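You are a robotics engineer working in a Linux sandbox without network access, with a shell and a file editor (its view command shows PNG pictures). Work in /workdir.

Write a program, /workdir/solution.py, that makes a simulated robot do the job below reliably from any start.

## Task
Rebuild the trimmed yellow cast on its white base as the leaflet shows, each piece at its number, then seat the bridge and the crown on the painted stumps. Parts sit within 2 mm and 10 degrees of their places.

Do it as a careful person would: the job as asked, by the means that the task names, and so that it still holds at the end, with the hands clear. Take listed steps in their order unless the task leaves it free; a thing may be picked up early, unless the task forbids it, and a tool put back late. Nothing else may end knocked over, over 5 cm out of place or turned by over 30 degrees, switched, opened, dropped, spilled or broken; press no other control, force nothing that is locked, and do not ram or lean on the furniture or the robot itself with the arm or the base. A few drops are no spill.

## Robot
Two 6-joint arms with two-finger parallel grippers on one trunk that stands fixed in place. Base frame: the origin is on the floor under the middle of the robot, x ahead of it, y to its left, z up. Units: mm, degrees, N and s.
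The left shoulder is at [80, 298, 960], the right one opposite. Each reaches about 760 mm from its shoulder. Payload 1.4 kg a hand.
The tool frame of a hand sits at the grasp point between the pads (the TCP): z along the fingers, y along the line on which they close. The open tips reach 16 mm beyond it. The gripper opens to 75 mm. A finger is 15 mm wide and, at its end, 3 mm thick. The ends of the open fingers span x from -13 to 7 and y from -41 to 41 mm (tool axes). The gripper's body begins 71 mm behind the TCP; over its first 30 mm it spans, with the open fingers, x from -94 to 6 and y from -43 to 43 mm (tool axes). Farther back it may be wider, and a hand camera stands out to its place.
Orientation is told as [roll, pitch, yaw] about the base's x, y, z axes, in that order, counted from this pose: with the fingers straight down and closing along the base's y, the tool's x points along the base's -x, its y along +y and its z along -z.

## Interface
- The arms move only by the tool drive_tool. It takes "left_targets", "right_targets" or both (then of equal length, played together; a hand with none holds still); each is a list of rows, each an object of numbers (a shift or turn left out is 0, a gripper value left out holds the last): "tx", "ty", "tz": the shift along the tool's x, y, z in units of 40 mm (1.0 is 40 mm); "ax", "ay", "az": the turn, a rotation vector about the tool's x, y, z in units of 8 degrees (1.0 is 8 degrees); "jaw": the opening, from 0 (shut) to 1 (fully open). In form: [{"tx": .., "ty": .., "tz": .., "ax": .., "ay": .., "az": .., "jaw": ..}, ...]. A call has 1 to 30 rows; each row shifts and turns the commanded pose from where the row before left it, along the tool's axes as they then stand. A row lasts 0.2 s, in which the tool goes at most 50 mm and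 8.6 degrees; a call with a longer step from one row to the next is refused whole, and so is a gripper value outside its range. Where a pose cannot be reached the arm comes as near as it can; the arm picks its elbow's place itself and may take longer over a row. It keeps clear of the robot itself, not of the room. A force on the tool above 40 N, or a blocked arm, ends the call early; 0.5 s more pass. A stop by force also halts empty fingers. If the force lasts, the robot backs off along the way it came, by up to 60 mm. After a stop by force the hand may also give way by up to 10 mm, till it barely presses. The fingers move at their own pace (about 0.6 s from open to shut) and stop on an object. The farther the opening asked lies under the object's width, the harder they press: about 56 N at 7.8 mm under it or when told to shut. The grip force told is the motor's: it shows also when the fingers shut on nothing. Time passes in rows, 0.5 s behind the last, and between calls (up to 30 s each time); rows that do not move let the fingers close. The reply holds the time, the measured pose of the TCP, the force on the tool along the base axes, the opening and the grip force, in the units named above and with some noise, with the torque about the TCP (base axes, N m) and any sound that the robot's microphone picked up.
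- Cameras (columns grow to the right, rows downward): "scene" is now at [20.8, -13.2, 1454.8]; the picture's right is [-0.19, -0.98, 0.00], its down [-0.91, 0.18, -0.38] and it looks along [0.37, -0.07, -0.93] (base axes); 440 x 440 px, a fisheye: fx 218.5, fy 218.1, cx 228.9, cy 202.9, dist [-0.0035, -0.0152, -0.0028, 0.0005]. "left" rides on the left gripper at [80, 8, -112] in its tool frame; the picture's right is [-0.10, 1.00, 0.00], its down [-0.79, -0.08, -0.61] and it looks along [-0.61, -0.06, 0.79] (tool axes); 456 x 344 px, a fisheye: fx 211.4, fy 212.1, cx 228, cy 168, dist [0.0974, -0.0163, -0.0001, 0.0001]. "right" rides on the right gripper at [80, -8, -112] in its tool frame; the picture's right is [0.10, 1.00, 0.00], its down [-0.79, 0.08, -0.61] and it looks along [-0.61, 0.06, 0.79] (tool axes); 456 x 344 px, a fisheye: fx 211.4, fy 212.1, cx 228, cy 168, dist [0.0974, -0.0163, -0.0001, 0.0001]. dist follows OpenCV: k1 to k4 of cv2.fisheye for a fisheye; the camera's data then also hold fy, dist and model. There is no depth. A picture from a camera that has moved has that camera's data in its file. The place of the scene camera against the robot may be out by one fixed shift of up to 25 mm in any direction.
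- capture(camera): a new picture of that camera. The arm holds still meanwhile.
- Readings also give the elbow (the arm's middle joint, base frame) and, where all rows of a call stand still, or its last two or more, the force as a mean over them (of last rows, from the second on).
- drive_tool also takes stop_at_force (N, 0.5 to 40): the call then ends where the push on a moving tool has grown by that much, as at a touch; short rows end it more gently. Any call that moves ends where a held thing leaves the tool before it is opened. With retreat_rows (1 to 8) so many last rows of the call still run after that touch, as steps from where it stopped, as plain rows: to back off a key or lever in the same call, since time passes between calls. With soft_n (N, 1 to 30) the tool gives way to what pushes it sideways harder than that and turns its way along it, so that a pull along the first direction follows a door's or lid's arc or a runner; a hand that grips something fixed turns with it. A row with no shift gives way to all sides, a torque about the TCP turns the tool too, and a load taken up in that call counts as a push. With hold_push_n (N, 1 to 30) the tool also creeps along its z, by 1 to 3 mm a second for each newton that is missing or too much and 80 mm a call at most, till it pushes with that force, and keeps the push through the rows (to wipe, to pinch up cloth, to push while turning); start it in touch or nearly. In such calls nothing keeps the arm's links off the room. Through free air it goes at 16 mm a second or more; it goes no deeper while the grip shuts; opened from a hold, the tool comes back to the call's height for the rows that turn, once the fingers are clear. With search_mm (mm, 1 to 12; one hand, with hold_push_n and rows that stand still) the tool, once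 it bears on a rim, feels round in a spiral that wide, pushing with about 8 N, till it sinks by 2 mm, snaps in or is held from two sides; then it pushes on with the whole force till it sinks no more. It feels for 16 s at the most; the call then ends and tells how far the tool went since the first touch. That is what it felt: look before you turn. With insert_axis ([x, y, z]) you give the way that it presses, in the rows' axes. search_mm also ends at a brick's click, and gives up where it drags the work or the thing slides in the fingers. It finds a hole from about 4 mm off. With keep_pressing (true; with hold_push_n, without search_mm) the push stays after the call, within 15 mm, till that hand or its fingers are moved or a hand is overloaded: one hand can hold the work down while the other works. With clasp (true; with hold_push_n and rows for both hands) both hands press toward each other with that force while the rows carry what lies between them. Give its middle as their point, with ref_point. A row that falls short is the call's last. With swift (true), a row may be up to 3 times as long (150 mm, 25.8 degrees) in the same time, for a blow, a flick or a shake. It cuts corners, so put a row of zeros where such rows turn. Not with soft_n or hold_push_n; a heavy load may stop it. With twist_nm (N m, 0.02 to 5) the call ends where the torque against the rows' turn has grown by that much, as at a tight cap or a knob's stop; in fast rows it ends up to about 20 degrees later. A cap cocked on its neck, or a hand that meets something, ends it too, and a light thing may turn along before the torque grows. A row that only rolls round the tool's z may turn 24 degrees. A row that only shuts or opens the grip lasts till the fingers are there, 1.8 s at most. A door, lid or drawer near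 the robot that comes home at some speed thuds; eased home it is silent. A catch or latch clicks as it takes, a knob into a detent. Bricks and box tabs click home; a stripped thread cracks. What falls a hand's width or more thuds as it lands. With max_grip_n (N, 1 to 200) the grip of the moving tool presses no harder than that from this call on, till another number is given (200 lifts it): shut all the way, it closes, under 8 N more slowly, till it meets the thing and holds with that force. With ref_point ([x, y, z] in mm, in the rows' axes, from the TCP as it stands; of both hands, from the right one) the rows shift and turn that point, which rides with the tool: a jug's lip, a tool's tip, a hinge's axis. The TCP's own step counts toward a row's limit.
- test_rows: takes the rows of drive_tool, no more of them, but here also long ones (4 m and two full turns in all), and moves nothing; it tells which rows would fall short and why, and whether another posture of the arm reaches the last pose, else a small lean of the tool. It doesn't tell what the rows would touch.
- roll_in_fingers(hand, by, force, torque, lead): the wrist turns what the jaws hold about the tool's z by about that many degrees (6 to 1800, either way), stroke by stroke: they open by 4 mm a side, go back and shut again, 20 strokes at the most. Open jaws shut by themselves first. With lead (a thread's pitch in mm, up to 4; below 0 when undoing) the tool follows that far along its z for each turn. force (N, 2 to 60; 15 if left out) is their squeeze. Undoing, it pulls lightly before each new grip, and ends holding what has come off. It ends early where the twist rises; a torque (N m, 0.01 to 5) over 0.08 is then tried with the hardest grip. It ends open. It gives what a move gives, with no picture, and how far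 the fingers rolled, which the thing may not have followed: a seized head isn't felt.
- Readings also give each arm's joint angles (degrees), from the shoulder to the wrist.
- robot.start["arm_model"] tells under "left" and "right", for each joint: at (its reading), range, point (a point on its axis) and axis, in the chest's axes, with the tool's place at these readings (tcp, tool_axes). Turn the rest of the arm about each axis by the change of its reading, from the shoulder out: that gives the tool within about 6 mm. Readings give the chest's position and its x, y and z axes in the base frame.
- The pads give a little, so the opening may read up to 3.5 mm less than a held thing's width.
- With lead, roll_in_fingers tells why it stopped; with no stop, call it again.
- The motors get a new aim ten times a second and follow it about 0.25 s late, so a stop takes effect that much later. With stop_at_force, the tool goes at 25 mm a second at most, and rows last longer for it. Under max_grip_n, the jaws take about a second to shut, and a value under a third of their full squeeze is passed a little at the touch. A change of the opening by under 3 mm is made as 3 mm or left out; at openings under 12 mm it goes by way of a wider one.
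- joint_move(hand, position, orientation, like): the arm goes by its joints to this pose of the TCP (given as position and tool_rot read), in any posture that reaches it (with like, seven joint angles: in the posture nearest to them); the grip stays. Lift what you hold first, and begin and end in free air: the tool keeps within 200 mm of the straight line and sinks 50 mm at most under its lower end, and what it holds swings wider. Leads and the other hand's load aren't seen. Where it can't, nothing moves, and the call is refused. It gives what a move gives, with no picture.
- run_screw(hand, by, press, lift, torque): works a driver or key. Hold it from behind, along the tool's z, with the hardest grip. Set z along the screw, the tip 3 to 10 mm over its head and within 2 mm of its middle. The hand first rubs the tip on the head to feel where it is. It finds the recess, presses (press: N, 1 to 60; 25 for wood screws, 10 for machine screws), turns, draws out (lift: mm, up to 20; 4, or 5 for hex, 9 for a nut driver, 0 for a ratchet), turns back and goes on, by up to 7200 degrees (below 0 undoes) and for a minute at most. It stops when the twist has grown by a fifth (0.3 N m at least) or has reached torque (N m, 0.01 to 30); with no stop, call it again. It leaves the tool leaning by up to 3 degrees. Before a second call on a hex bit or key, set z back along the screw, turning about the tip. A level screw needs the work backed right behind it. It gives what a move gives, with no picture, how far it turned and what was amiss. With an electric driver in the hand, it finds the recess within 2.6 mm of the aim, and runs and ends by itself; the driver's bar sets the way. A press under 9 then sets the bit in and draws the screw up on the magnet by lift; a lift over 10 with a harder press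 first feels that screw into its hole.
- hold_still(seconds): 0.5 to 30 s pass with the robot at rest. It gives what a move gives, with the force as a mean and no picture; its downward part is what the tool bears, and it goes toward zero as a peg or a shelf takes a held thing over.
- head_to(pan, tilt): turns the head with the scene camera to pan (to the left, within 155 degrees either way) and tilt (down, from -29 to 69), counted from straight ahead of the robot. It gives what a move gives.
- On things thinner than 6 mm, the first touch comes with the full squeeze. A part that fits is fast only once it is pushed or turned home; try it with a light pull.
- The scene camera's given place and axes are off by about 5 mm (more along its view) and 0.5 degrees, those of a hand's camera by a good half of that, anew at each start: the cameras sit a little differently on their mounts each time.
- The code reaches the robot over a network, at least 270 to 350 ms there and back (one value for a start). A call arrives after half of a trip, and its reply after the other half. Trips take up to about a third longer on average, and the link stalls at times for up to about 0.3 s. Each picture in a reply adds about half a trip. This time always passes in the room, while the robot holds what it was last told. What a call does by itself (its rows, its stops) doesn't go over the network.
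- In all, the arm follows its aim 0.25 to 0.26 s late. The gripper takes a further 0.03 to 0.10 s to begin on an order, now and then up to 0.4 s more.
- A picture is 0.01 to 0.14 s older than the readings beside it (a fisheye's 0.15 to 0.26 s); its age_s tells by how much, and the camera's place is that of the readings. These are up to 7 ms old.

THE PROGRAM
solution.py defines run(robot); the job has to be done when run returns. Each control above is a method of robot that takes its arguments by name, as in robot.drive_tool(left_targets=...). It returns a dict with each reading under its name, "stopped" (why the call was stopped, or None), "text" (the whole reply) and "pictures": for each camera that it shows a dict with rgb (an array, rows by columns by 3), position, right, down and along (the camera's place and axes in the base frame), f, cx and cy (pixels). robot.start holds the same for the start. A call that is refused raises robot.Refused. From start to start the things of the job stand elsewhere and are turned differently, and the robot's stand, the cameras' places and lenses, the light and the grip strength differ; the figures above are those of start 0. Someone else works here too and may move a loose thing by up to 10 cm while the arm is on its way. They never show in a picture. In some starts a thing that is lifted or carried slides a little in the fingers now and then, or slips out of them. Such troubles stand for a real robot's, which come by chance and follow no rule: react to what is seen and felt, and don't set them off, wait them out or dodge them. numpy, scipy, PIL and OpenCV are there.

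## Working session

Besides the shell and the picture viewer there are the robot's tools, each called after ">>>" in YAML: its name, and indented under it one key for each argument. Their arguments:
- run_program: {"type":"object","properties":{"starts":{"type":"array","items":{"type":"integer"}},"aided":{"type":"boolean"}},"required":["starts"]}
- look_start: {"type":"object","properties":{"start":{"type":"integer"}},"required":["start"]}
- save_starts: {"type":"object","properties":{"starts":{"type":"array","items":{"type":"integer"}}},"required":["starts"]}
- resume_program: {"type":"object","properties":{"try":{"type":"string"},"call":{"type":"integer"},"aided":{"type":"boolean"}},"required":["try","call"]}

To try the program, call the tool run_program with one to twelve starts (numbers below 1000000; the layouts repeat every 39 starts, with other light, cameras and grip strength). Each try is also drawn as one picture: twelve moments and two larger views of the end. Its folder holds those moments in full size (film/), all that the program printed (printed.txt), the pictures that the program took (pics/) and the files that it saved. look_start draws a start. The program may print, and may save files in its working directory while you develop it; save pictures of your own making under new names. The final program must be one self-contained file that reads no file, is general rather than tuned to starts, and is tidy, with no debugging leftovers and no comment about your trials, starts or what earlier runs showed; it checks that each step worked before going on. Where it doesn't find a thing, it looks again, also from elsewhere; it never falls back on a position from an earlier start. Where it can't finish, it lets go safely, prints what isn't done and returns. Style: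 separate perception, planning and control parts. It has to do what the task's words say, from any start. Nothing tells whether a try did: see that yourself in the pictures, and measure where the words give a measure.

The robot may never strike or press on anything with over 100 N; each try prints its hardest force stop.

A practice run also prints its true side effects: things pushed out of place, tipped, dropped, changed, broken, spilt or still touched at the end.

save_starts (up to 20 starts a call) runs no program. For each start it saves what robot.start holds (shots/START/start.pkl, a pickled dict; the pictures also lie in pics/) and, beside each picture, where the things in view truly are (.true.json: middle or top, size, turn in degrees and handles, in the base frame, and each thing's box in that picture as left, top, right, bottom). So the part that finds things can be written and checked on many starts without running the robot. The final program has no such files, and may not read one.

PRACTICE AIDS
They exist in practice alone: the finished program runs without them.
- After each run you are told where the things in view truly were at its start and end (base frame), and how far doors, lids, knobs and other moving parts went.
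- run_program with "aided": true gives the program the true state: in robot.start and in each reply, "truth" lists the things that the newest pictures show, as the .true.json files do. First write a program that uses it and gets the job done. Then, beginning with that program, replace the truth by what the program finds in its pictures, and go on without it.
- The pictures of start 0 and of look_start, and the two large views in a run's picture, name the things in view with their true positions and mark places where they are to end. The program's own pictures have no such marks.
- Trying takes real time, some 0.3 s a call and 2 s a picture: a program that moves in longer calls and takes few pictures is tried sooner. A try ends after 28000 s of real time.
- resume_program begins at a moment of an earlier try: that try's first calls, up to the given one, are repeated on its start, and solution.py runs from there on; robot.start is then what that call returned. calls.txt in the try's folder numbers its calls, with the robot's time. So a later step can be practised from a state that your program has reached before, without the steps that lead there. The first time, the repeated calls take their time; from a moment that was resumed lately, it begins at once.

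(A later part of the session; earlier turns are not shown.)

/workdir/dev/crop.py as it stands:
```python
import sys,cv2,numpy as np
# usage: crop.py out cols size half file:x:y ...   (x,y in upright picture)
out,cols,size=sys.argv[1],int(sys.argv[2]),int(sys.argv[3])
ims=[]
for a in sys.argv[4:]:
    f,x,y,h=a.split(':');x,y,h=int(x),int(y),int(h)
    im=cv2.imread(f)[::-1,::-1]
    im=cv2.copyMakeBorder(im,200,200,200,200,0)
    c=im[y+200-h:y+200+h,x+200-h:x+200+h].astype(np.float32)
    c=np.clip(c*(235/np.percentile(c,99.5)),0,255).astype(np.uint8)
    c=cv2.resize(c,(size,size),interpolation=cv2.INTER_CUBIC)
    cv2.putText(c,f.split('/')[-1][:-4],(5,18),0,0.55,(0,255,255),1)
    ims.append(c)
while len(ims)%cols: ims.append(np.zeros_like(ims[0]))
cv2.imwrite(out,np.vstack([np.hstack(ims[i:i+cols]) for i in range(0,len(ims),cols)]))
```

>>> run_program:
  starts: [3,7]
  aided: true

```text
start 3: the program ran to its end; ended at 378 s after 198 calls; force stops 0; side effects: none; picture: runs/010_start3/film.png
truly, at the start (base frame, mm): white cast base middle [523.0, -7.0, 767.0], turned -33.0 degrees; red die middle [434.0, -69.0, 754.0], turned 40.0 degrees; gap piece middle [437.0, 139.0, 751.0], turned 88.0 degrees; blue die middle [561.0, 119.0, 754.0], turned 128.0 degrees; short front piece middle [389.0, 17.0, 760.0], turned -48.0 degrees; long front piece middle [544.0, -248.0, 755.0], turned 126.0 degrees; green die middle [501.0, -160.0, 754.0], turned 145.0 degrees; porcelain bridge middle [444.0, 69.0, 766.0], turned -48.0 degrees; wooden die rack middle [388.0, 17.0, 753.0], turned -48.0 degrees; wooden die rack middle [600.0, -82.0, 753.0], turned -42.0 degrees; cast leaflet middle [726.0, 145.0, 873.0], turned -44.0 degrees
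truly, at the end (base frame, mm): white cast base middle [523.0, -7.0, 767.0], turned -33.0 degrees; red die middle [434.0, -69.0, 754.0], turned 40.0 degrees; gap piece middle [437.0, 139.0, 751.0], turned 88.0 degrees; blue die middle [561.0, 119.0, 754.0], turned 128.0 degrees; short front piece middle [389.0, 17.0, 760.0], turned -48.0 degrees; long front piece middle [544.0, -248.0, 755.0], turned 126.0 degrees; green die middle [501.0, -160.0, 754.0], turned 145.0 degrees; molar piece middle [674.0, -177.0, 745.0], turned 124.0 degrees; porcelain bridge middle [444.0, 69.0, 766.0], turned -48.0 degrees; wooden die rack middle [388.0, 17.0, 753.0], turned -48.0 degrees; wooden die rack middle [600.0, -82.0, 753.0], turned -42.0 degrees; bur stand middle [639.0, -235.0, 751.0], turned -45.0 degrees; blue polishing lens middle [685.0, -112.0, 764.0], turned -45.0 degrees; black sanding drum middle [705.0, -131.0, 767.0], turned -45.0 degrees; green polishing cone middle [724.0, -150.0, 770.0], turned -45.0 degrees; blue drying rack middle [723.0, -151.0, 749.0], turned -45.0 degrees
1]
left_tool_rot: [-0.5, -15.9, 0.1]
left_contact_force: [-0.3, 0.0, 0.8]
left_ft_torque: [0.0, 0.0, 0.01]
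left_width: 75.0
left_grip_force: 0.1
left_joint angles: [6.5, 19.0, 0.0, 98.5, 46.6, 91.3, 6.3]
left_elbow: [165.1, 288.1, 1210.0]
right_position: [266.1, -458.7, 975.6]
right_tool_rot: [-0.5, 0.4, -0.1]
right_contact_force: [-0.4, 0.2, -1.2]
right_ft_torque: [0.01, 0.02, 0.02]
right_width: 75.0
right_grip_force: 0.1
right_joint angles: [-32.1, 5.3, 0.0, 100.2, 74.6, 90.6, -32.0]
right_elbow: [98.0, -323.1, 1223.0]
chest position: [0.0, -0.1, 9
[ 6.2 19.7 99.  46.4 91.6  6. ]
time: 2.7
left_position: [432.4, 259.0, 906.3]
left_tool_rot: [-0.4, -15.9, 0.3]
left_contact_force: [0.8, 0.8, 0.6]
left_ft_torque: [-0.01, 0.01, 0.01]
left_width: 75.0
left_grip_force: 0.1
left_joint angles: [6.2, 19.0, 0.0, 98.5, 46.6, 91.3, 6.3]
left_elbow: [166.1, 289.0, 1209.9]
right_position: [467.4, -260.1, 902.9]
right_tool_rot: [0.1, -15.0, 0.5]
right_contact_force: [-2.4, -0.6, -1.3]
right_ft_torque: [0.0, 0.02, 0.05]
right_width: 75.0
right_grip_force: 0.0
right_joint angles: [5.6, 27.5, 0.0, 87.2, 50.3, 91.2, 4.9]
right_elbow: [200.9, -286.0, 1194.0]
chest position: [0.0, -0.1, 96
[ 5.6 28.2 86.7 50.1 91.4  5.4]
time: 190.6
left_position: [401.8, 182.2, 898.6]
left_tool_rot: [-0.1, -44.3, -18.8]
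left_contact_force: [3.1, 0.8, 0.1]
left_ft_torque: [0.01, 0.07, 0.02]
left_width: 0.0
left_grip_force: 39.9
left_joint angles: [19.0, -3.4, 0.0, 136.1, 2.9, 89.9, 0.1]
left_elbow: [63.7, 298.9, 1224.2]
right_position: [469.8, -258.6, 897.6]
right_tool_rot: [0.4, -14.7, 0.0]
right_contact_force: [0.7, -1.0, 0.5]
right_ft_torque: [0.02, -0.01, 0.02]
right_width: 0.0
right_grip_force: 37.4
right_joint angles: [5.6, 28.6, 0.0, 86.7, 50.0, 91.0, 5.4]
right_elbow: [205.9, -286.2, 1192.0]
chest position: [0.0, -0.1,
[ 19.3  -4.1 136.9   2.2  89.5  -0.5]
time: 192.3
left_position: [400.7, 182.4, 897.6]
left_tool_rot: [-0.1, -44.4, -19.0]
left_contact_force: [0.6, -1.0, 0.1]
left_ft_torque: [-0.02, 0.01, 0.02]
left_width: 0.0
left_grip_force: 40.4
left_joint angles: [19.0, -3.5, 0.0, 136.6, 2.6, 89.9, 0.0]
left_elbow: [63.7, 298.9, 1224.2]
right_position: [441.6, -181.5, 897.3]
right_tool_rot: [0.3, -44.4, 19.0]
right_contact_force: [2.5, -0.1, -0.2]
right_ft_torque: [0.0, 0.03, -0.02]
right_width: 0.0
right_grip_force: 38.0
right_joint angles: [16.6, 5.0, 0.0, 128.0, 2.7, 88.1, -1.7]
right_elbow: [101.0, -287.9, 1223.0]
chest position: [0.0, -
[ 16.8   4.2 128.6   2.3  87.8  -2.2]

start 7: the program ran to its end; ended at 380 s after 198 calls; force stops 0; side effects: none; picture: runs/010_start7/film.png
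truly, at the start (base frame, mm): white cast base middle [542.0, 2.0, 767.0], turned -66.0 degrees; red die middle [504.0, -100.0, 754.0], turned -145.0 degrees; gap piece middle [504.0, 111.0, 751.0], turned 125.0 degrees; blue die middle [454.0, -101.0, 754.0], turned -40.0 degrees; short front piece middle [415.0, 29.0, 760.0], turned -46.0 degrees; long front piece middle [482.0, -177.0, 755.0], turned 9.0 degrees; green die middle [357.0, 71.0, 754.0], turned 118.0 degrees; molar piece middle [555.0, -258.0, 745.0], turned -115.0 degrees; porcelain bridge middle [469.0, 83.0, 766.0], turned -46.0 degrees; wooden die rack middle [415.0, 29.0, 753.0], turned -46.0 degrees
truly, at the end (base frame, mm): white cast base middle [542.0, 2.0, 767.0], turned -66.0 degrees; red die middle [504.0, -100.0, 754.0], turned -145.0 degrees; gap piece middle [504.0, 111.0, 751.0], turned 125.0 degrees; blue die middle [454.0, -101.0, 754.0], turned -40.0 degrees; short front piece middle [415.0, 29.0, 760.0], turned -46.0 degrees; long front piece middle [482.0, -177.0, 755.0], turned 9.0 degrees; green die middle [357.0, 71.0, 754.0], turned 118.0 degrees; molar piece middle [555.0, -258.0, 745.0], turned -115.0 degrees; porcelain bridge middle [469.0, 83.0, 766.0], turned -46.0 degrees; wooden die rack middle [415.0, 29.0, 753.0], turned -46.0 degrees; wooden die rack middle [604.0, -91.0, 753.0], turned -47.0 degrees; bur stand middle [639.0, -235.0, 751.0], turned -45.0 degrees; blue polishing lens middle [685.0, -112.0, 764.0], turned -45.0 degrees; black sanding drum middle [705.0, -131.0, 767.0], turned -45.0 degrees; green polishing cone middle [724.0, -150.0, 770.0], turned -45.0 degrees; blue drying rack middle [723.0, -151.0, 749.0], turned -45.0 degrees
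4]
left_tool_rot: [-0.4, -15.2, 0.1]
left_contact_force: [-0.2, -0.2, 0.5]
left_ft_torque: [0.0, 0.05, 0.03]
left_width: 74.9
left_grip_force: 0.2
left_joint angles: [6.5, 19.4, 0.0, 98.3, 47.2, 91.3, 6.4]
left_elbow: [167.0, 288.0, 1209.0]
right_position: [278.0, -439.8, 975.8]
right_tool_rot: [-0.8, 0.2, 0.0]
right_contact_force: [1.0, -0.2, 0.0]
right_ft_torque: [0.01, 0.02, 0.01]
right_width: 74.9
right_grip_force: 0.1
right_joint angles: [-27.6, 5.2, 0.0, 100.1, 74.4, 90.8, -27.6]
right_elbow: [98.9, -320.1, 1222.9]
chest position: [-0.1, 0.1, 9
[ 6.2 19.7 99.  46.4 91.6  6. ]
time: 2.6
left_position: [430.8, 258.7, 905.1]
left_tool_rot: [-0.4, -15.3, 0.4]
left_contact_force: [-0.4, 0.9, 0.4]
left_ft_torque: [-0.03, 0.0, 0.04]
left_width: 74.9
left_grip_force: 0.0
left_joint angles: [6.2, 19.4, 0.0, 98.3, 47.1, 91.4, 6.4]
left_elbow: [167.0, 288.0, 1209.0]
right_position: [466.4, -260.5, 903.3]
right_tool_rot: [0.2, -15.0, 0.1]
right_contact_force: [-2.1, 0.5, 0.7]
right_ft_torque: [0.02, 0.02, 0.01]
right_width: 74.9
right_grip_force: 0.0
right_joint angles: [5.5, 27.3, 0.0, 87.4, 50.3, 91.2, 5.2]
right_elbow: [200.0, -286.9, 1194.9]
chest position: [-0.1, 0.1, 960
[ 5.6 28.2 86.7 50.1 91.4  5.4]
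time: 191.5
left_position: [403.5, 180.8, 900.7]
left_tool_rot: [-0.3, -44.8, -19.2]
left_contact_force: [0.2, -0.6, -0.7]
left_ft_torque: [0.03, 0.03, 0.03]
left_width: 0.0
left_grip_force: 42.6
left_joint angles: [18.9, -3.4, 0.0, 136.0, 2.6, 89.6, -0.2]
left_elbow: [64.1, 299.1, 1224.0]
right_position: [468.4, -259.3, 897.3]
right_tool_rot: [0.5, -14.5, 0.1]
right_contact_force: [-0.7, -0.2, -0.3]
right_ft_torque: [0.02, 0.0, -0.01]
right_width: 0.0
right_grip_force: 41.2
right_joint angles: [5.5, 28.5, 0.0, 86.9, 50.1, 90.8, 5.2]
right_elbow: [205.0, -285.8, 1192.1]
chest position: [-0.1, 
[ 19.3  -4.1 136.9   2.2  89.5  -0.5]
time: 193.0
left_position: [402.3, 180.3, 899.6]
left_tool_rot: [-0.3, -44.7, -19.3]
left_contact_force: [1.5, -0.1, 0.4]
left_ft_torque: [-0.01, -0.01, 0.01]
left_width: 0.0
left_grip_force: 41.6
left_joint angles: [19.1, -3.4, 0.0, 136.1, 2.6, 89.6, -0.2]
left_elbow: [64.1, 299.1, 1224.0]
right_position: [442.1, -182.8, 898.2]
right_tool_rot: [-0.4, -44.2, 19.4]
right_contact_force: [2.6, -0.3, -0.8]
right_ft_torque: [0.0, 0.04, 0.0]
right_width: 0.0
right_grip_force: 40.9
right_joint angles: [16.6, 5.0, 0.0, 127.7, 3.1, 88.4, -2.0]
right_elbow: [100.9, -288.1, 1223.0]
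chest position: [-0.1,
[ 16.8   4.2 128.6   2.3  87.8  -2.2]
```

```bash
cd /workdir; cat > dev/t.py <<'EOF'
import pickle,numpy as np
np.set_printoptions(suppress=True,precision=2,linewidth=200)
for s in (3,7):
    L=pickle.load(open(f'runs/010_start{s}/log.pkl','rb'))['log']
    for h in ('left','right'):
        print(s,h)
        for pi in (0,1):
          for n in (1,2,4):
            o=''
            for sg in (1,-1):
                e=np.array([l['q'][h]-l['qc'][h] for l in L if l['tag'][:4]==('kick',pi,sg,n)])
                o+=f'  {e.mean(0)} sd {e.std(0)}'
            print(' ',pi,n,o)
          o=''
          for j in (0,3,4):
            for amp in (.6,1.2):
                e=np.array([(l['q'][h]-l['qc'][h])[j] for l in L if l['tag'][:4]==('one',pi,j,amp)]); o+=' j%d %.2f±%.2f'%(j,e.mean(),e.std())
          print('    ',o)
EOF
python dev/t.py
```

```text
3 left
  0 1   [-0.25 -0.71  0.7  -0.5  -0.18 -0.44] sd [0.06 0.2  0.23 0.21 0.08 0.09]  [ 0.5   1.01 -0.5   0.29  0.44  0.5 ] sd [0.21 0.18 0.24 0.13 0.18 0.2 ]
  0 2   [-0.35 -0.62  0.53 -0.36 -0.38 -0.43] sd [0.08 0.22 0.35 0.25 0.16 0.17]  [ 0.38  0.89 -0.64  0.63  0.38  0.57] sd [0.09 0.19 0.37 0.24 0.12 0.13]
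  0 4   [-0.39 -0.55  0.67 -0.52 -0.44 -0.5 ] sd [0.1  0.12 0.14 0.13 0.16 0.19]  [ 0.36  1.06 -1.01  0.85  0.38  0.46] sd [0.11 0.16 0.2  0.14 0.13 0.12]
      j0 -0.26±0.05 j0 -0.48±0.08 j3 -0.39±0.11 j3 -0.38±0.11 j4 -0.41±0.17 j4 -0.45±0.12
  1 1   [-0.16 -0.56  0.88 -0.55 -0.11 -0.3 ] sd [0.07 0.15 0.16 0.16 0.1  0.09]  [ 0.26  0.73 -0.46  0.45  0.36  0.28] sd [0.19 0.22 0.18 0.15 0.26 0.2 ]
  1 2   [-0.23 -0.53  0.79 -0.55 -0.22 -0.3 ] sd [0.09 0.33 0.37 0.26 0.09 0.11]  [ 0.17  0.63 -0.51  0.52  0.28  0.34] sd [0.14 0.23 0.16 0.22 0.19 0.17]
  1 4   [-0.3  -0.38  0.77 -0.71 -0.35 -0.45] sd [0.08 0.17 0.26 0.29 0.12 0.1 ]  [ 0.32  0.61 -0.41  0.5   0.39  0.49] sd [0.09 0.27 0.23 0.08 0.09 0.12]
      j0 -0.29±0.07 j0 -0.11±0.15 j3 -0.76±0.12 j3 -0.78±0.13 j4 -0.43±0.13 j4 -0.36±0.06
3 right
  0 1   [-0.36 -1.1   1.15 -0.68 -0.31 -0.37] sd [0.1  0.2  0.3  0.17 0.12 0.17]  [ 0.4   1.02 -0.47  0.53  0.38  0.3 ] sd [0.07 0.23 0.36 0.32 0.08 0.15]
  0 2   [-0.32 -0.74  0.39 -0.4  -0.4  -0.49] sd [0.12 0.17 0.14 0.08 0.13 0.07]  [ 0.36  1.16 -0.71  0.68  0.55  0.33] sd [0.08 0.22 0.3  0.17 0.09 0.12]
  0 4   [-0.29 -0.71  0.59 -0.48 -0.45 -0.39] sd [0.11 0.15 0.13 0.08 0.11 0.18]  [ 0.27  0.96 -0.51  0.61  0.47  0.43] sd [0.07 0.14 0.22 0.21 0.09 0.11]
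      j0 -0.18±0.14 j0 -0.21±0.08 j3 -0.24±0.13 j3 -0.24±0.10 j4 -0.29±0.10 j4 -0.37±0.14
  1 1   [-0.27 -0.57  0.88 -0.79 -0.27 -0.29] sd [0.14 0.21 0.22 0.27 0.22 0.12]  [0.52 0.59 0.   0.07 0.55 0.37] sd [0.15 0.15 0.26 0.22 0.17 0.15]
  1 2   [-0.27 -0.61  0.87 -0.65 -0.35 -0.26] sd [0.08 0.2  0.23 0.18 0.09 0.07]  [ 0.33  0.87 -0.56  0.47  0.41  0.39] sd [0.16 0.22 0.23 0.26 0.23 0.05]
  1 4   [-0.24 -0.64  0.84 -0.74 -0.42 -0.36] sd [0.12 0.12 0.16 0.19 0.17 0.12]  [ 0.27  0.86 -0.52  0.53  0.45  0.32] sd [0.11 0.1  0.23 0.22 0.17 0.09]
      j0 -0.26±0.16 j0 -0.13±0.17 j3 -0.79±0.20 j3 -0.69±0.17 j4 -0.35±0.18 j4 -0.39±0.16
7 left
  0 1   [-0.14 -0.72  0.86 -0.54 -0.3  -0.29] sd [0.11 0.23 0.41 0.26 0.11 0.13]  [ 0.18  0.7  -0.37  0.34  0.41  0.27] sd [0.06 0.25 0.38 0.29 0.12 0.14]
  0 2   [-0.41 -0.61  0.68 -0.44 -0.54 -0.58] sd [0.09 0.14 0.17 0.14 0.17 0.14]  [ 0.31  0.79 -0.53  0.5   0.49  0.49] sd [0.13 0.24 0.33 0.23 0.15 0.1 ]
  0 4   [-0.28 -0.57  0.63 -0.49 -0.46 -0.37] sd [0.1  0.18 0.24 0.2  0.12 0.09]  [ 0.28  0.96 -0.82  0.66  0.52  0.36] sd [0.09 0.17 0.19 0.17 0.14 0.1 ]
      j0 -0.39±0.10 j0 -0.36±0.12 j3 -0.36±0.17 j3 -0.31±0.22 j4 -0.51±0.13 j4 -0.57±0.14
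  1 1   [-0.15 -0.46  0.84 -0.49 -0.21 -0.36] sd [0.33 0.2  0.2  0.26 0.39 0.26]  [ 0.33  0.64 -0.51  0.34  0.45  0.46] sd [0.16 0.19 0.14 0.27 0.22 0.19]
  1 2   [-0.32 -0.63  1.02 -0.63 -0.38 -0.42] sd [0.09 0.21 0.18 0.19 0.13 0.09]  [ 0.28  0.61 -0.4   0.24  0.45  0.43] sd [0.19 0.16 0.22 0.18 0.3  0.16]
  1 4   [-0.18 -0.4   0.73 -0.65 -0.36 -0.42] sd [0.11 0.11 0.17 0.17 0.12 0.06]  [ 0.22  0.74 -0.49  0.4   0.41  0.45] sd [0.12 0.15 0.24 0.17 0.19 0.06]
      j0 -0.09±0.12 j0 -0.09±0.17 j3 -0.87±0.13 j3 -0.63±0.31 j4 -0.31±0.10 j4 -0.36±0.10
7 right
  0 1   [-0.27 -0.96  0.77 -0.48 -0.31 -0.33] sd [0.14 0.25 0.31 0.12 0.16 0.22]  [ 0.24  1.09 -0.57  0.5   0.48  0.21] sd [0.08 0.26 0.28 0.2  0.07 0.07]
  0 2   [-0.29 -0.62  0.35 -0.23 -0.48 -0.38] sd [0.13 0.15 0.28 0.26 0.08 0.19]  [ 0.28  0.92 -0.34  0.47  0.54  0.3 ] sd [0.12 0.2  0.34 0.14 0.11 0.15]
  0 4   [-0.33 -0.83  0.75 -0.61 -0.56 -0.41] sd [0.1  0.16 0.21 0.17 0.09 0.13]  [ 0.22  1.07 -0.75  0.73  0.47  0.21] sd [0.13 0.16 0.21 0.19 0.12 0.21]
      j0 -0.32±0.07 j0 -0.21±0.10 j3 -0.25±0.11 j3 -0.41±0.24 j4 -0.37±0.10 j4 -0.37±0.14
  1 1   [-0.21 -0.55  0.93 -0.87 -0.25 -0.3 ] sd [0.13 0.17 0.21 0.15 0.17 0.15]  [ 0.34  0.68 -0.39  0.49  0.43  0.15] sd [0.2  0.15 0.18 0.16 0.19 0.11]
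  1 2   [-0.28 -0.61  0.81 -0.7  -0.34 -0.36] sd [0.1  0.15 0.15 0.16 0.14 0.12]  [ 0.23  0.71 -0.29  0.4   0.29  0.27] sd [0.11 0.18 0.2  0.26 0.17 0.08]
  1 4   [-0.28 -0.52  0.73 -0.63 -0.57 -0.42] sd [0.11 0.12 0.24 0.29 0.12 0.1 ]  [ 0.3   0.83 -0.38  0.41  0.51  0.27] sd [0.16 0.14 0.2  0.24 0.17 0.11]
      j0 -0.35±0.12 j0 -0.22±0.18 j3 -0.87±0.19 j3 -0.84±0.34 j4 -0.31±0.17 j4 -0.33±0.12
```

```bash
cd /workdir; cat > dev/t.py <<'EOF'
import cv2,numpy as np,glob
def hist(files,sel=None):
    H=np.zeros((400,400));C=np.zeros((400,400,3))
    for f in files:
        im=cv2.imread(f)[...,::-1].astype(np.float32); im=cv2.GaussianBlur(im,(0,0),0.7)
        g=cv2.Laplacian(np.log(im+6),cv2.CV_32F,ksize=3); flat=np.abs(g).max(2)<0.35
        p=im[flat&(im.max(2)>28)]
        a=np.log((p[:,0]+4)/(p[:,1]+4));b=np.log((p[:,2]+4)/(p[:,1]+4))
        i=np.clip((200-b*140).astype(int),0,399);j=np.clip((200+a*140).astype(int),0,399)
        np.add.at(H,(i,j),1);np.add.at(C,(i,j),p/p.max(1,keepdims=True))
    im=(C/(H[...,None]+1e-6)*np.clip(0.25+np.log10(H+1)/3.5,0,1)[...,None]*255)[...,::-1].astype(np.uint8)
    im=cv2.resize(im,(800,800),interpolation=0)
    for v in np.arange(-1.25,1.3,.25):
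        k=int(400+v*280); im[:,k]=np.maximum(im[:,k],60); im[k]=np.maximum(im[k],60)
        cv2.putText(im,'%.2f'%v,(k,790),0,.4,(255,255,255)); cv2.putText(im,'%.2f'%-v,(2,k),0,.4,(255,255,255))
    return im
a=hist(glob.glob('runs/006_start5/pics/*_left.png')+glob.glob('runs/006_start5/pics/*_right.png'))
b=hist(glob.glob('shots/*/pics/*_left.png')+glob.glob('shots/*/pics/*_right.png'))
cv2.imwrite('dev/a.png',np.hstack([a,b]))
EOF
python dev/t.py; python dev/crop.py dev/b.png 5 360 runs/006_start5/pics/101_left.png:232:282:45 runs/006_start5/pics/097_left.png:240:280:45 runs/006_start5/pics/106_left.png:247:268:45 runs/006_start5/pics/116_left.png:208:245:45 runs/006_start5/pics/077_left.png:228:282:45 runs/006_start5/pics/067_left.png:222:290:45 runs/006_start5/pics/072_left.png:365:250:45 runs/006_start5/pics/057_left.png:235:290:55 runs/006_start5/pics/062_left.png:238:285:55 runs/006_start5/pics/092_left.png:398:252:45 runs/006_start5/pics/045_left.png:228:295:50 runs/006_start5/pics/067_left.png:398:243:45 runs/006_start5/pics/013_left.png:365:273:35 runs/006_start5/pics/050_left.png:385:258:40 runs/006_start5/pics/040_left.png:222:278:45
```

```text
(no output)
```

View /workdir/dev/a.png

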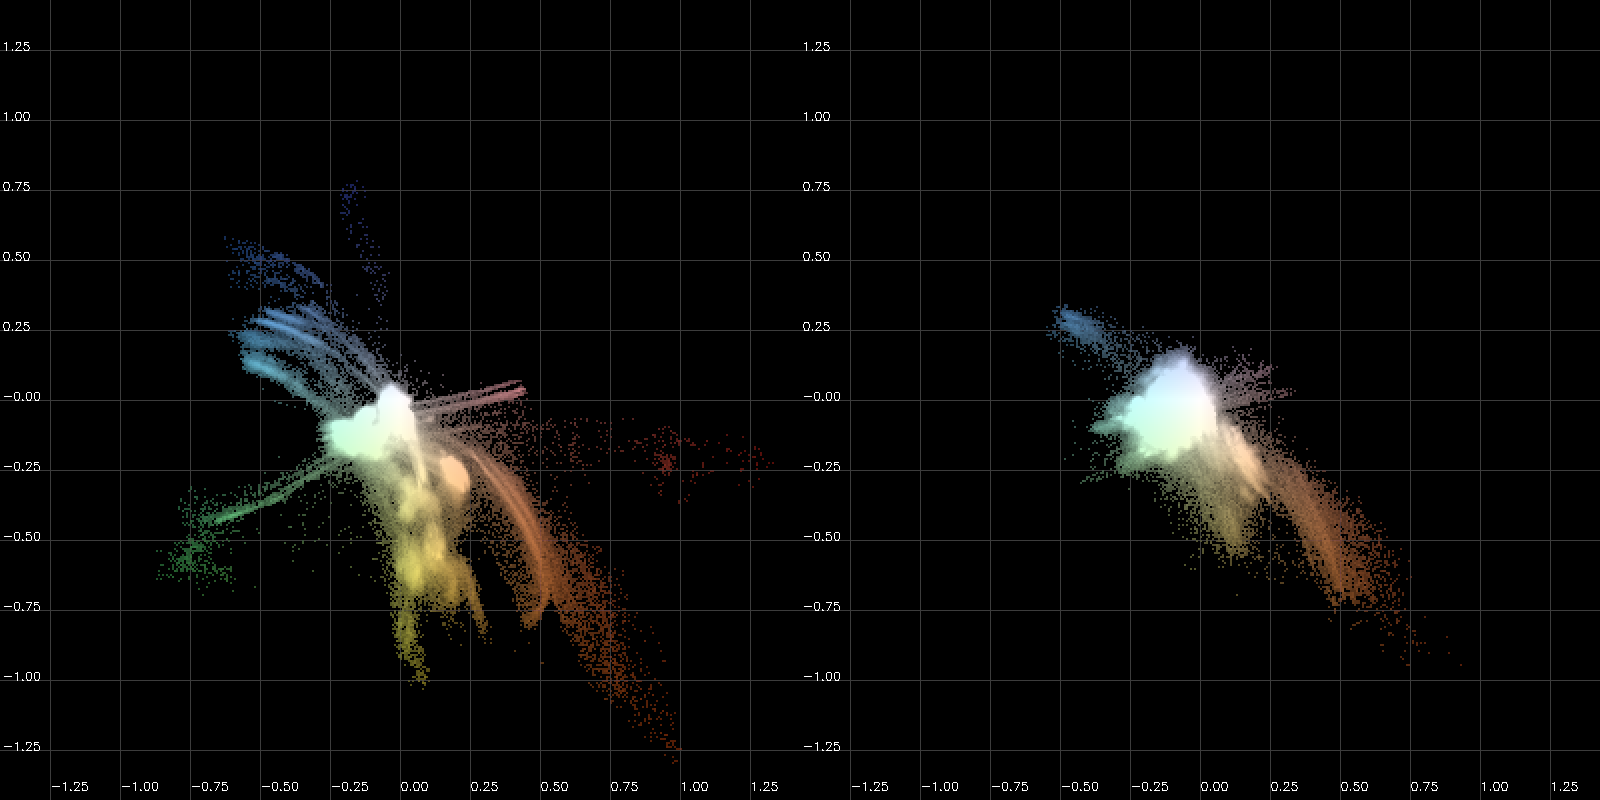

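View /workdir/dev/b.png

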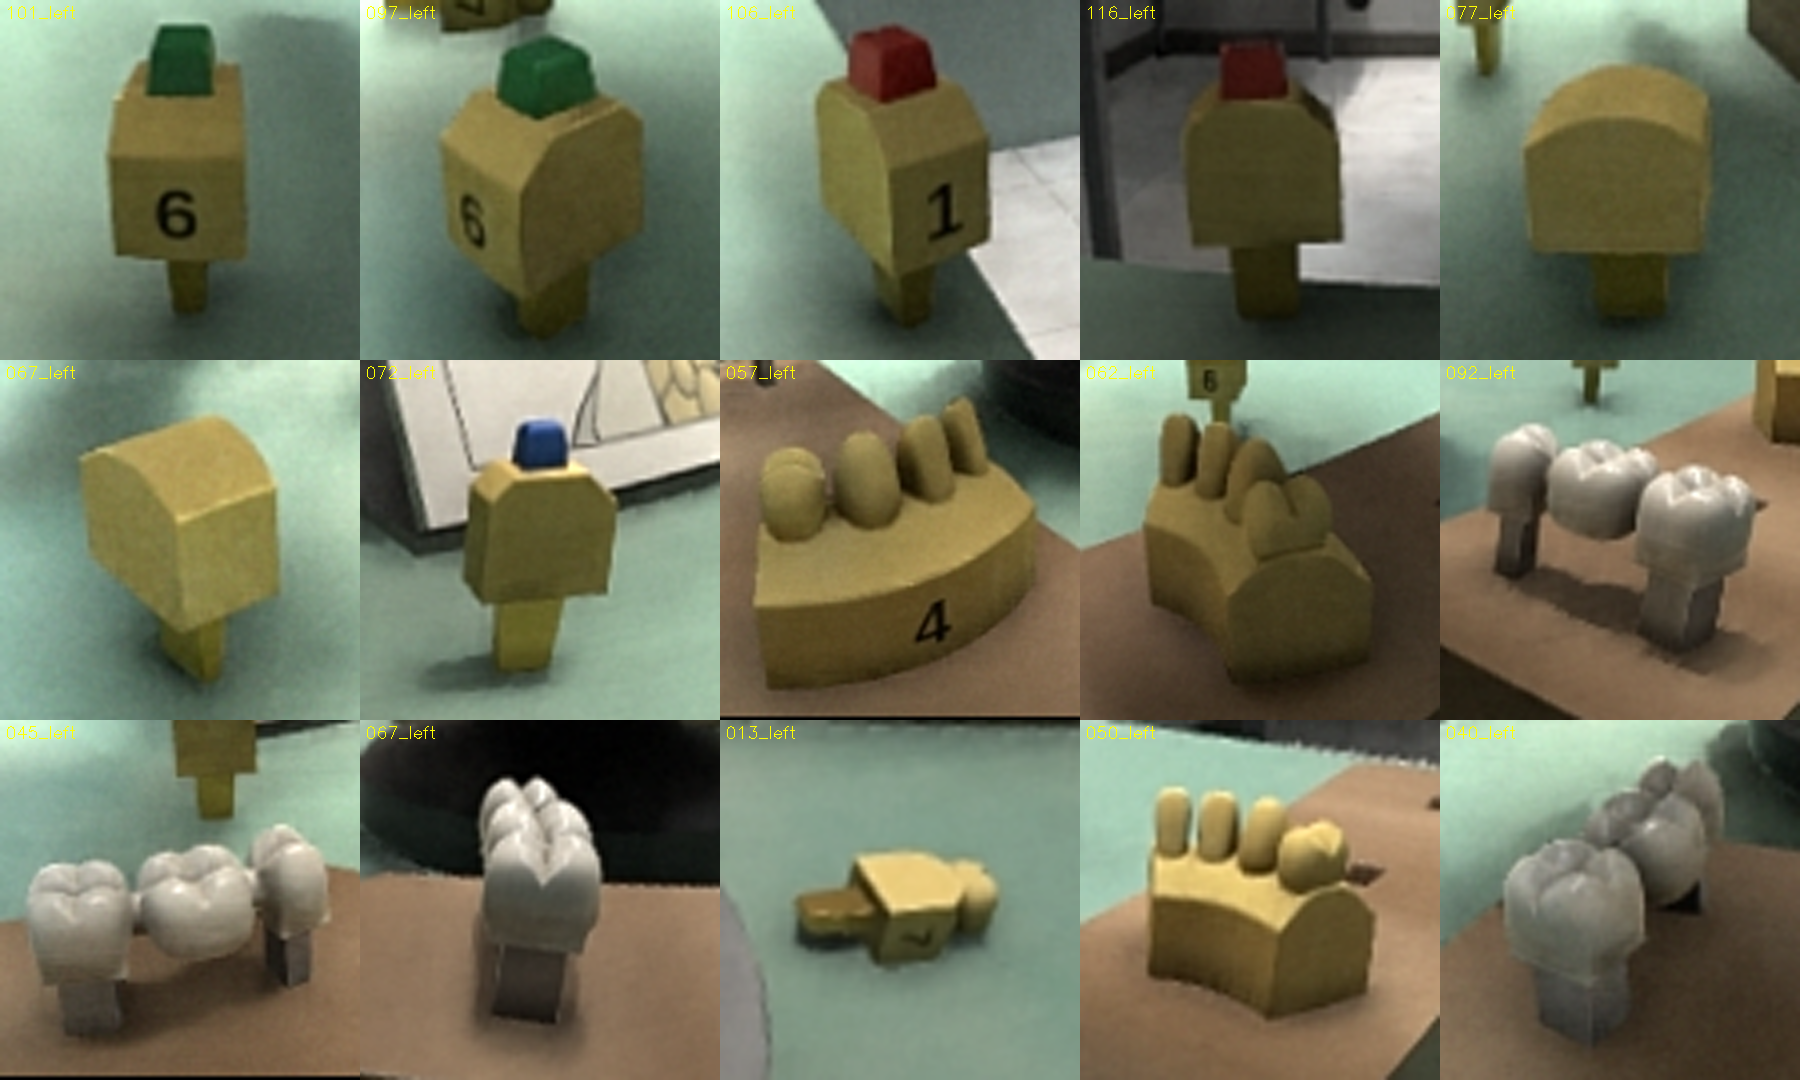

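```bash
cd /workdir; python - <<'EOF'
import cv2,numpy as np,json
ims=[]
for s in range(12):
    im=cv2.imread(f'shots/{s}/pics/000_scene.png')[20:260,60:340]
    im=cv2.resize(im,None,fx=1.6,fy=1.6,interpolation=cv2.INTER_CUBIC); cv2.putText(im,str(s),(5,20),0,.6,(0,255,255)); ims.append(im)
cv2.imwrite('dev/a.png',np.vstack([np.hstack(ims[i:i+4]) for i in range(0,12,4)]))
import pickle
for s in range(20):
    st=pickle.load(open(f'shots/{s}/start.pkl','rb'))
    th={}
    for c in ['scene','left','right']:
        for t in json.load(open(f'shots/{s}/pics/000_{c}.true.json'))['things']: th[t['name']]=t
    L=th.get('cast leaflet'); b=th['white cast base']
    print(s,st['left_position'],st['right_position'],st['head pan, tilt'],b['centre'][:2],L and (L['centre'],L['size'],L['yaw']),th.get('bur stand',{}).get('centre'))
EOF
```

```text
0 [285.1, 271.3, 976.4] [265.9, -54.8, 978.0] [-11.2, 67.7] [465.0, 83.0] ([703.0, 215.0, 873.0], [420.0, 193.0, 265.0], -45.0) [603.0, -130.0, 751.0]
1 [313.7, 113.2, 978.5] [247.8, -480.1, 976.9] [-6.3, 58.1] [496.0, -71.0] ([711.0, 30.0, 873.0], [420.0, 193.0, 265.0], -48.0) None
2 [305.8, 131.4, 1012.2] [315.2, -100.5, 977.6] [-5.9, 68.8] [425.0, 16.0] ([649.0, 126.0, 873.0], [420.0, 193.0, 265.0], -50.0) [568.0, -235.0, 751.0]
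3 [305.0, 134.2, 977.8] [265.8, -459.1, 975.6] [12.7, 68.8] [523.0, -7.0] ([726.0, 145.0, 873.0], [420.0, 193.0, 265.0], -44.0) None
4 [300.8, 254.5, 977.8] [298.3, -403.8, 974.4] [-6.5, 48.5] [463.0, 97.0] ([671.0, 234.0, 873.0], [420.0, 193.0, 265.0], -38.0) None
5 [330.0, 342.4, 978.5] [306.6, -385.9, 974.9] [1.7, 68.8] [467.0, 113.0] ([707.0, 167.0, 873.0], [420.0, 193.0, 265.0], -44.0) None
6 [334.7, 212.5, 978.5] [294.1, -411.8, 974.0] [-7.5, 39.4] [459.0, 69.0] ([672.0, 192.0, 873.0], [420.0, 193.0, 265.0], -45.0) [568.0, -165.0, 751.0]
7 [277.2, 186.5, 1014.2] [277.8, -439.9, 975.9] [-30.3, 65.6] [542.0, 2.0] None None
8 [335.0, 210.2, 978.1] [296.3, -413.1, 976.3] [2.4, 53.3] [527.0, 87.0] ([723.0, 218.0, 873.0], [420.0, 193.0, 265.0], -46.0) None
9 [306.6, 134.9, 978.2] [355.2, -241.3, 978.5] [13.3, 47.0] [469.0, -43.0] ([645.0, 44.0, 873.0], [420.0, 193.0, 265.0], -44.0) [568.0, -306.0, 751.0]
10 [294.6, 155.8, 978.2] [300.0, -145.8, 978.6] [-29.5, 50.4] [457.0, 36.0] ([653.0, 121.0, 873.0], [420.0, 193.0, 265.0], -40.0) [568.0, -236.0, 751.0]
11 [292.6, 262.5, 977.2] [302.0, -397.1, 979.0] [22.1, 44.7] [562.0, 95.0] None None
12 [298.3, 147.8, 977.9] [255.5, -470.5, 975.6] [27.2, 47.7] [498.0, -54.0] ([664.0, 73.0, 873.0], [420.0, 193.0, 265.0], -50.0) None
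13 [266.1, 200.4, 1033.5] [293.2, -415.7, 975.5] [-28.4, 68.8] [471.0, 55.0] None [568.0, -165.0, 751.0]
14 [304.0, 132.8, 978.7] [308.3, -126.5, 978.3] [-41.7, 64.8] [505.0, -21.0] ([693.0, 61.0, 873.0], [420.0, 193.0, 265.0], -51.0) [603.0, -271.0, 751.0]
15 [306.8, 128.6, 978.7] [301.7, -134.9, 1014.4] [-35.6, 47.1] [431.0, -61.0] ([719.0, 140.0, 873.0], [420.0, 193.0, 265.0], -43.0) [638.0, -236.0, 751.0]
16 [268.9, 55.2, 978.7] [290.3, -159.0, 1029.1] [11.5, 48.1] [460.0, -68.0] None [603.0, -271.0, 751.0]
17 [251.5, 104.0, 1022.3] [296.4, -153.5, 978.3] [-46.8, 56.5] [438.0, -61.0] None [603.0, -271.0, 751.0]
18 [343.9, 197.0, 977.4] [290.4, -415.7, 976.7] [6.2, 47.6] [451.0, 51.0] ([633.0, 207.0, 873.0], [420.0, 193.0, 265.0], -49.0) [568.0, -165.0, 751.0]
19 [314.0, 109.5, 979.3] [248.0, -480.9, 1002.0] [19.1, 48.1] [458.0, -67.0] ([710.0, 53.0, 873.0], [420.0, 193.0, 265.0], -37.0) None
```

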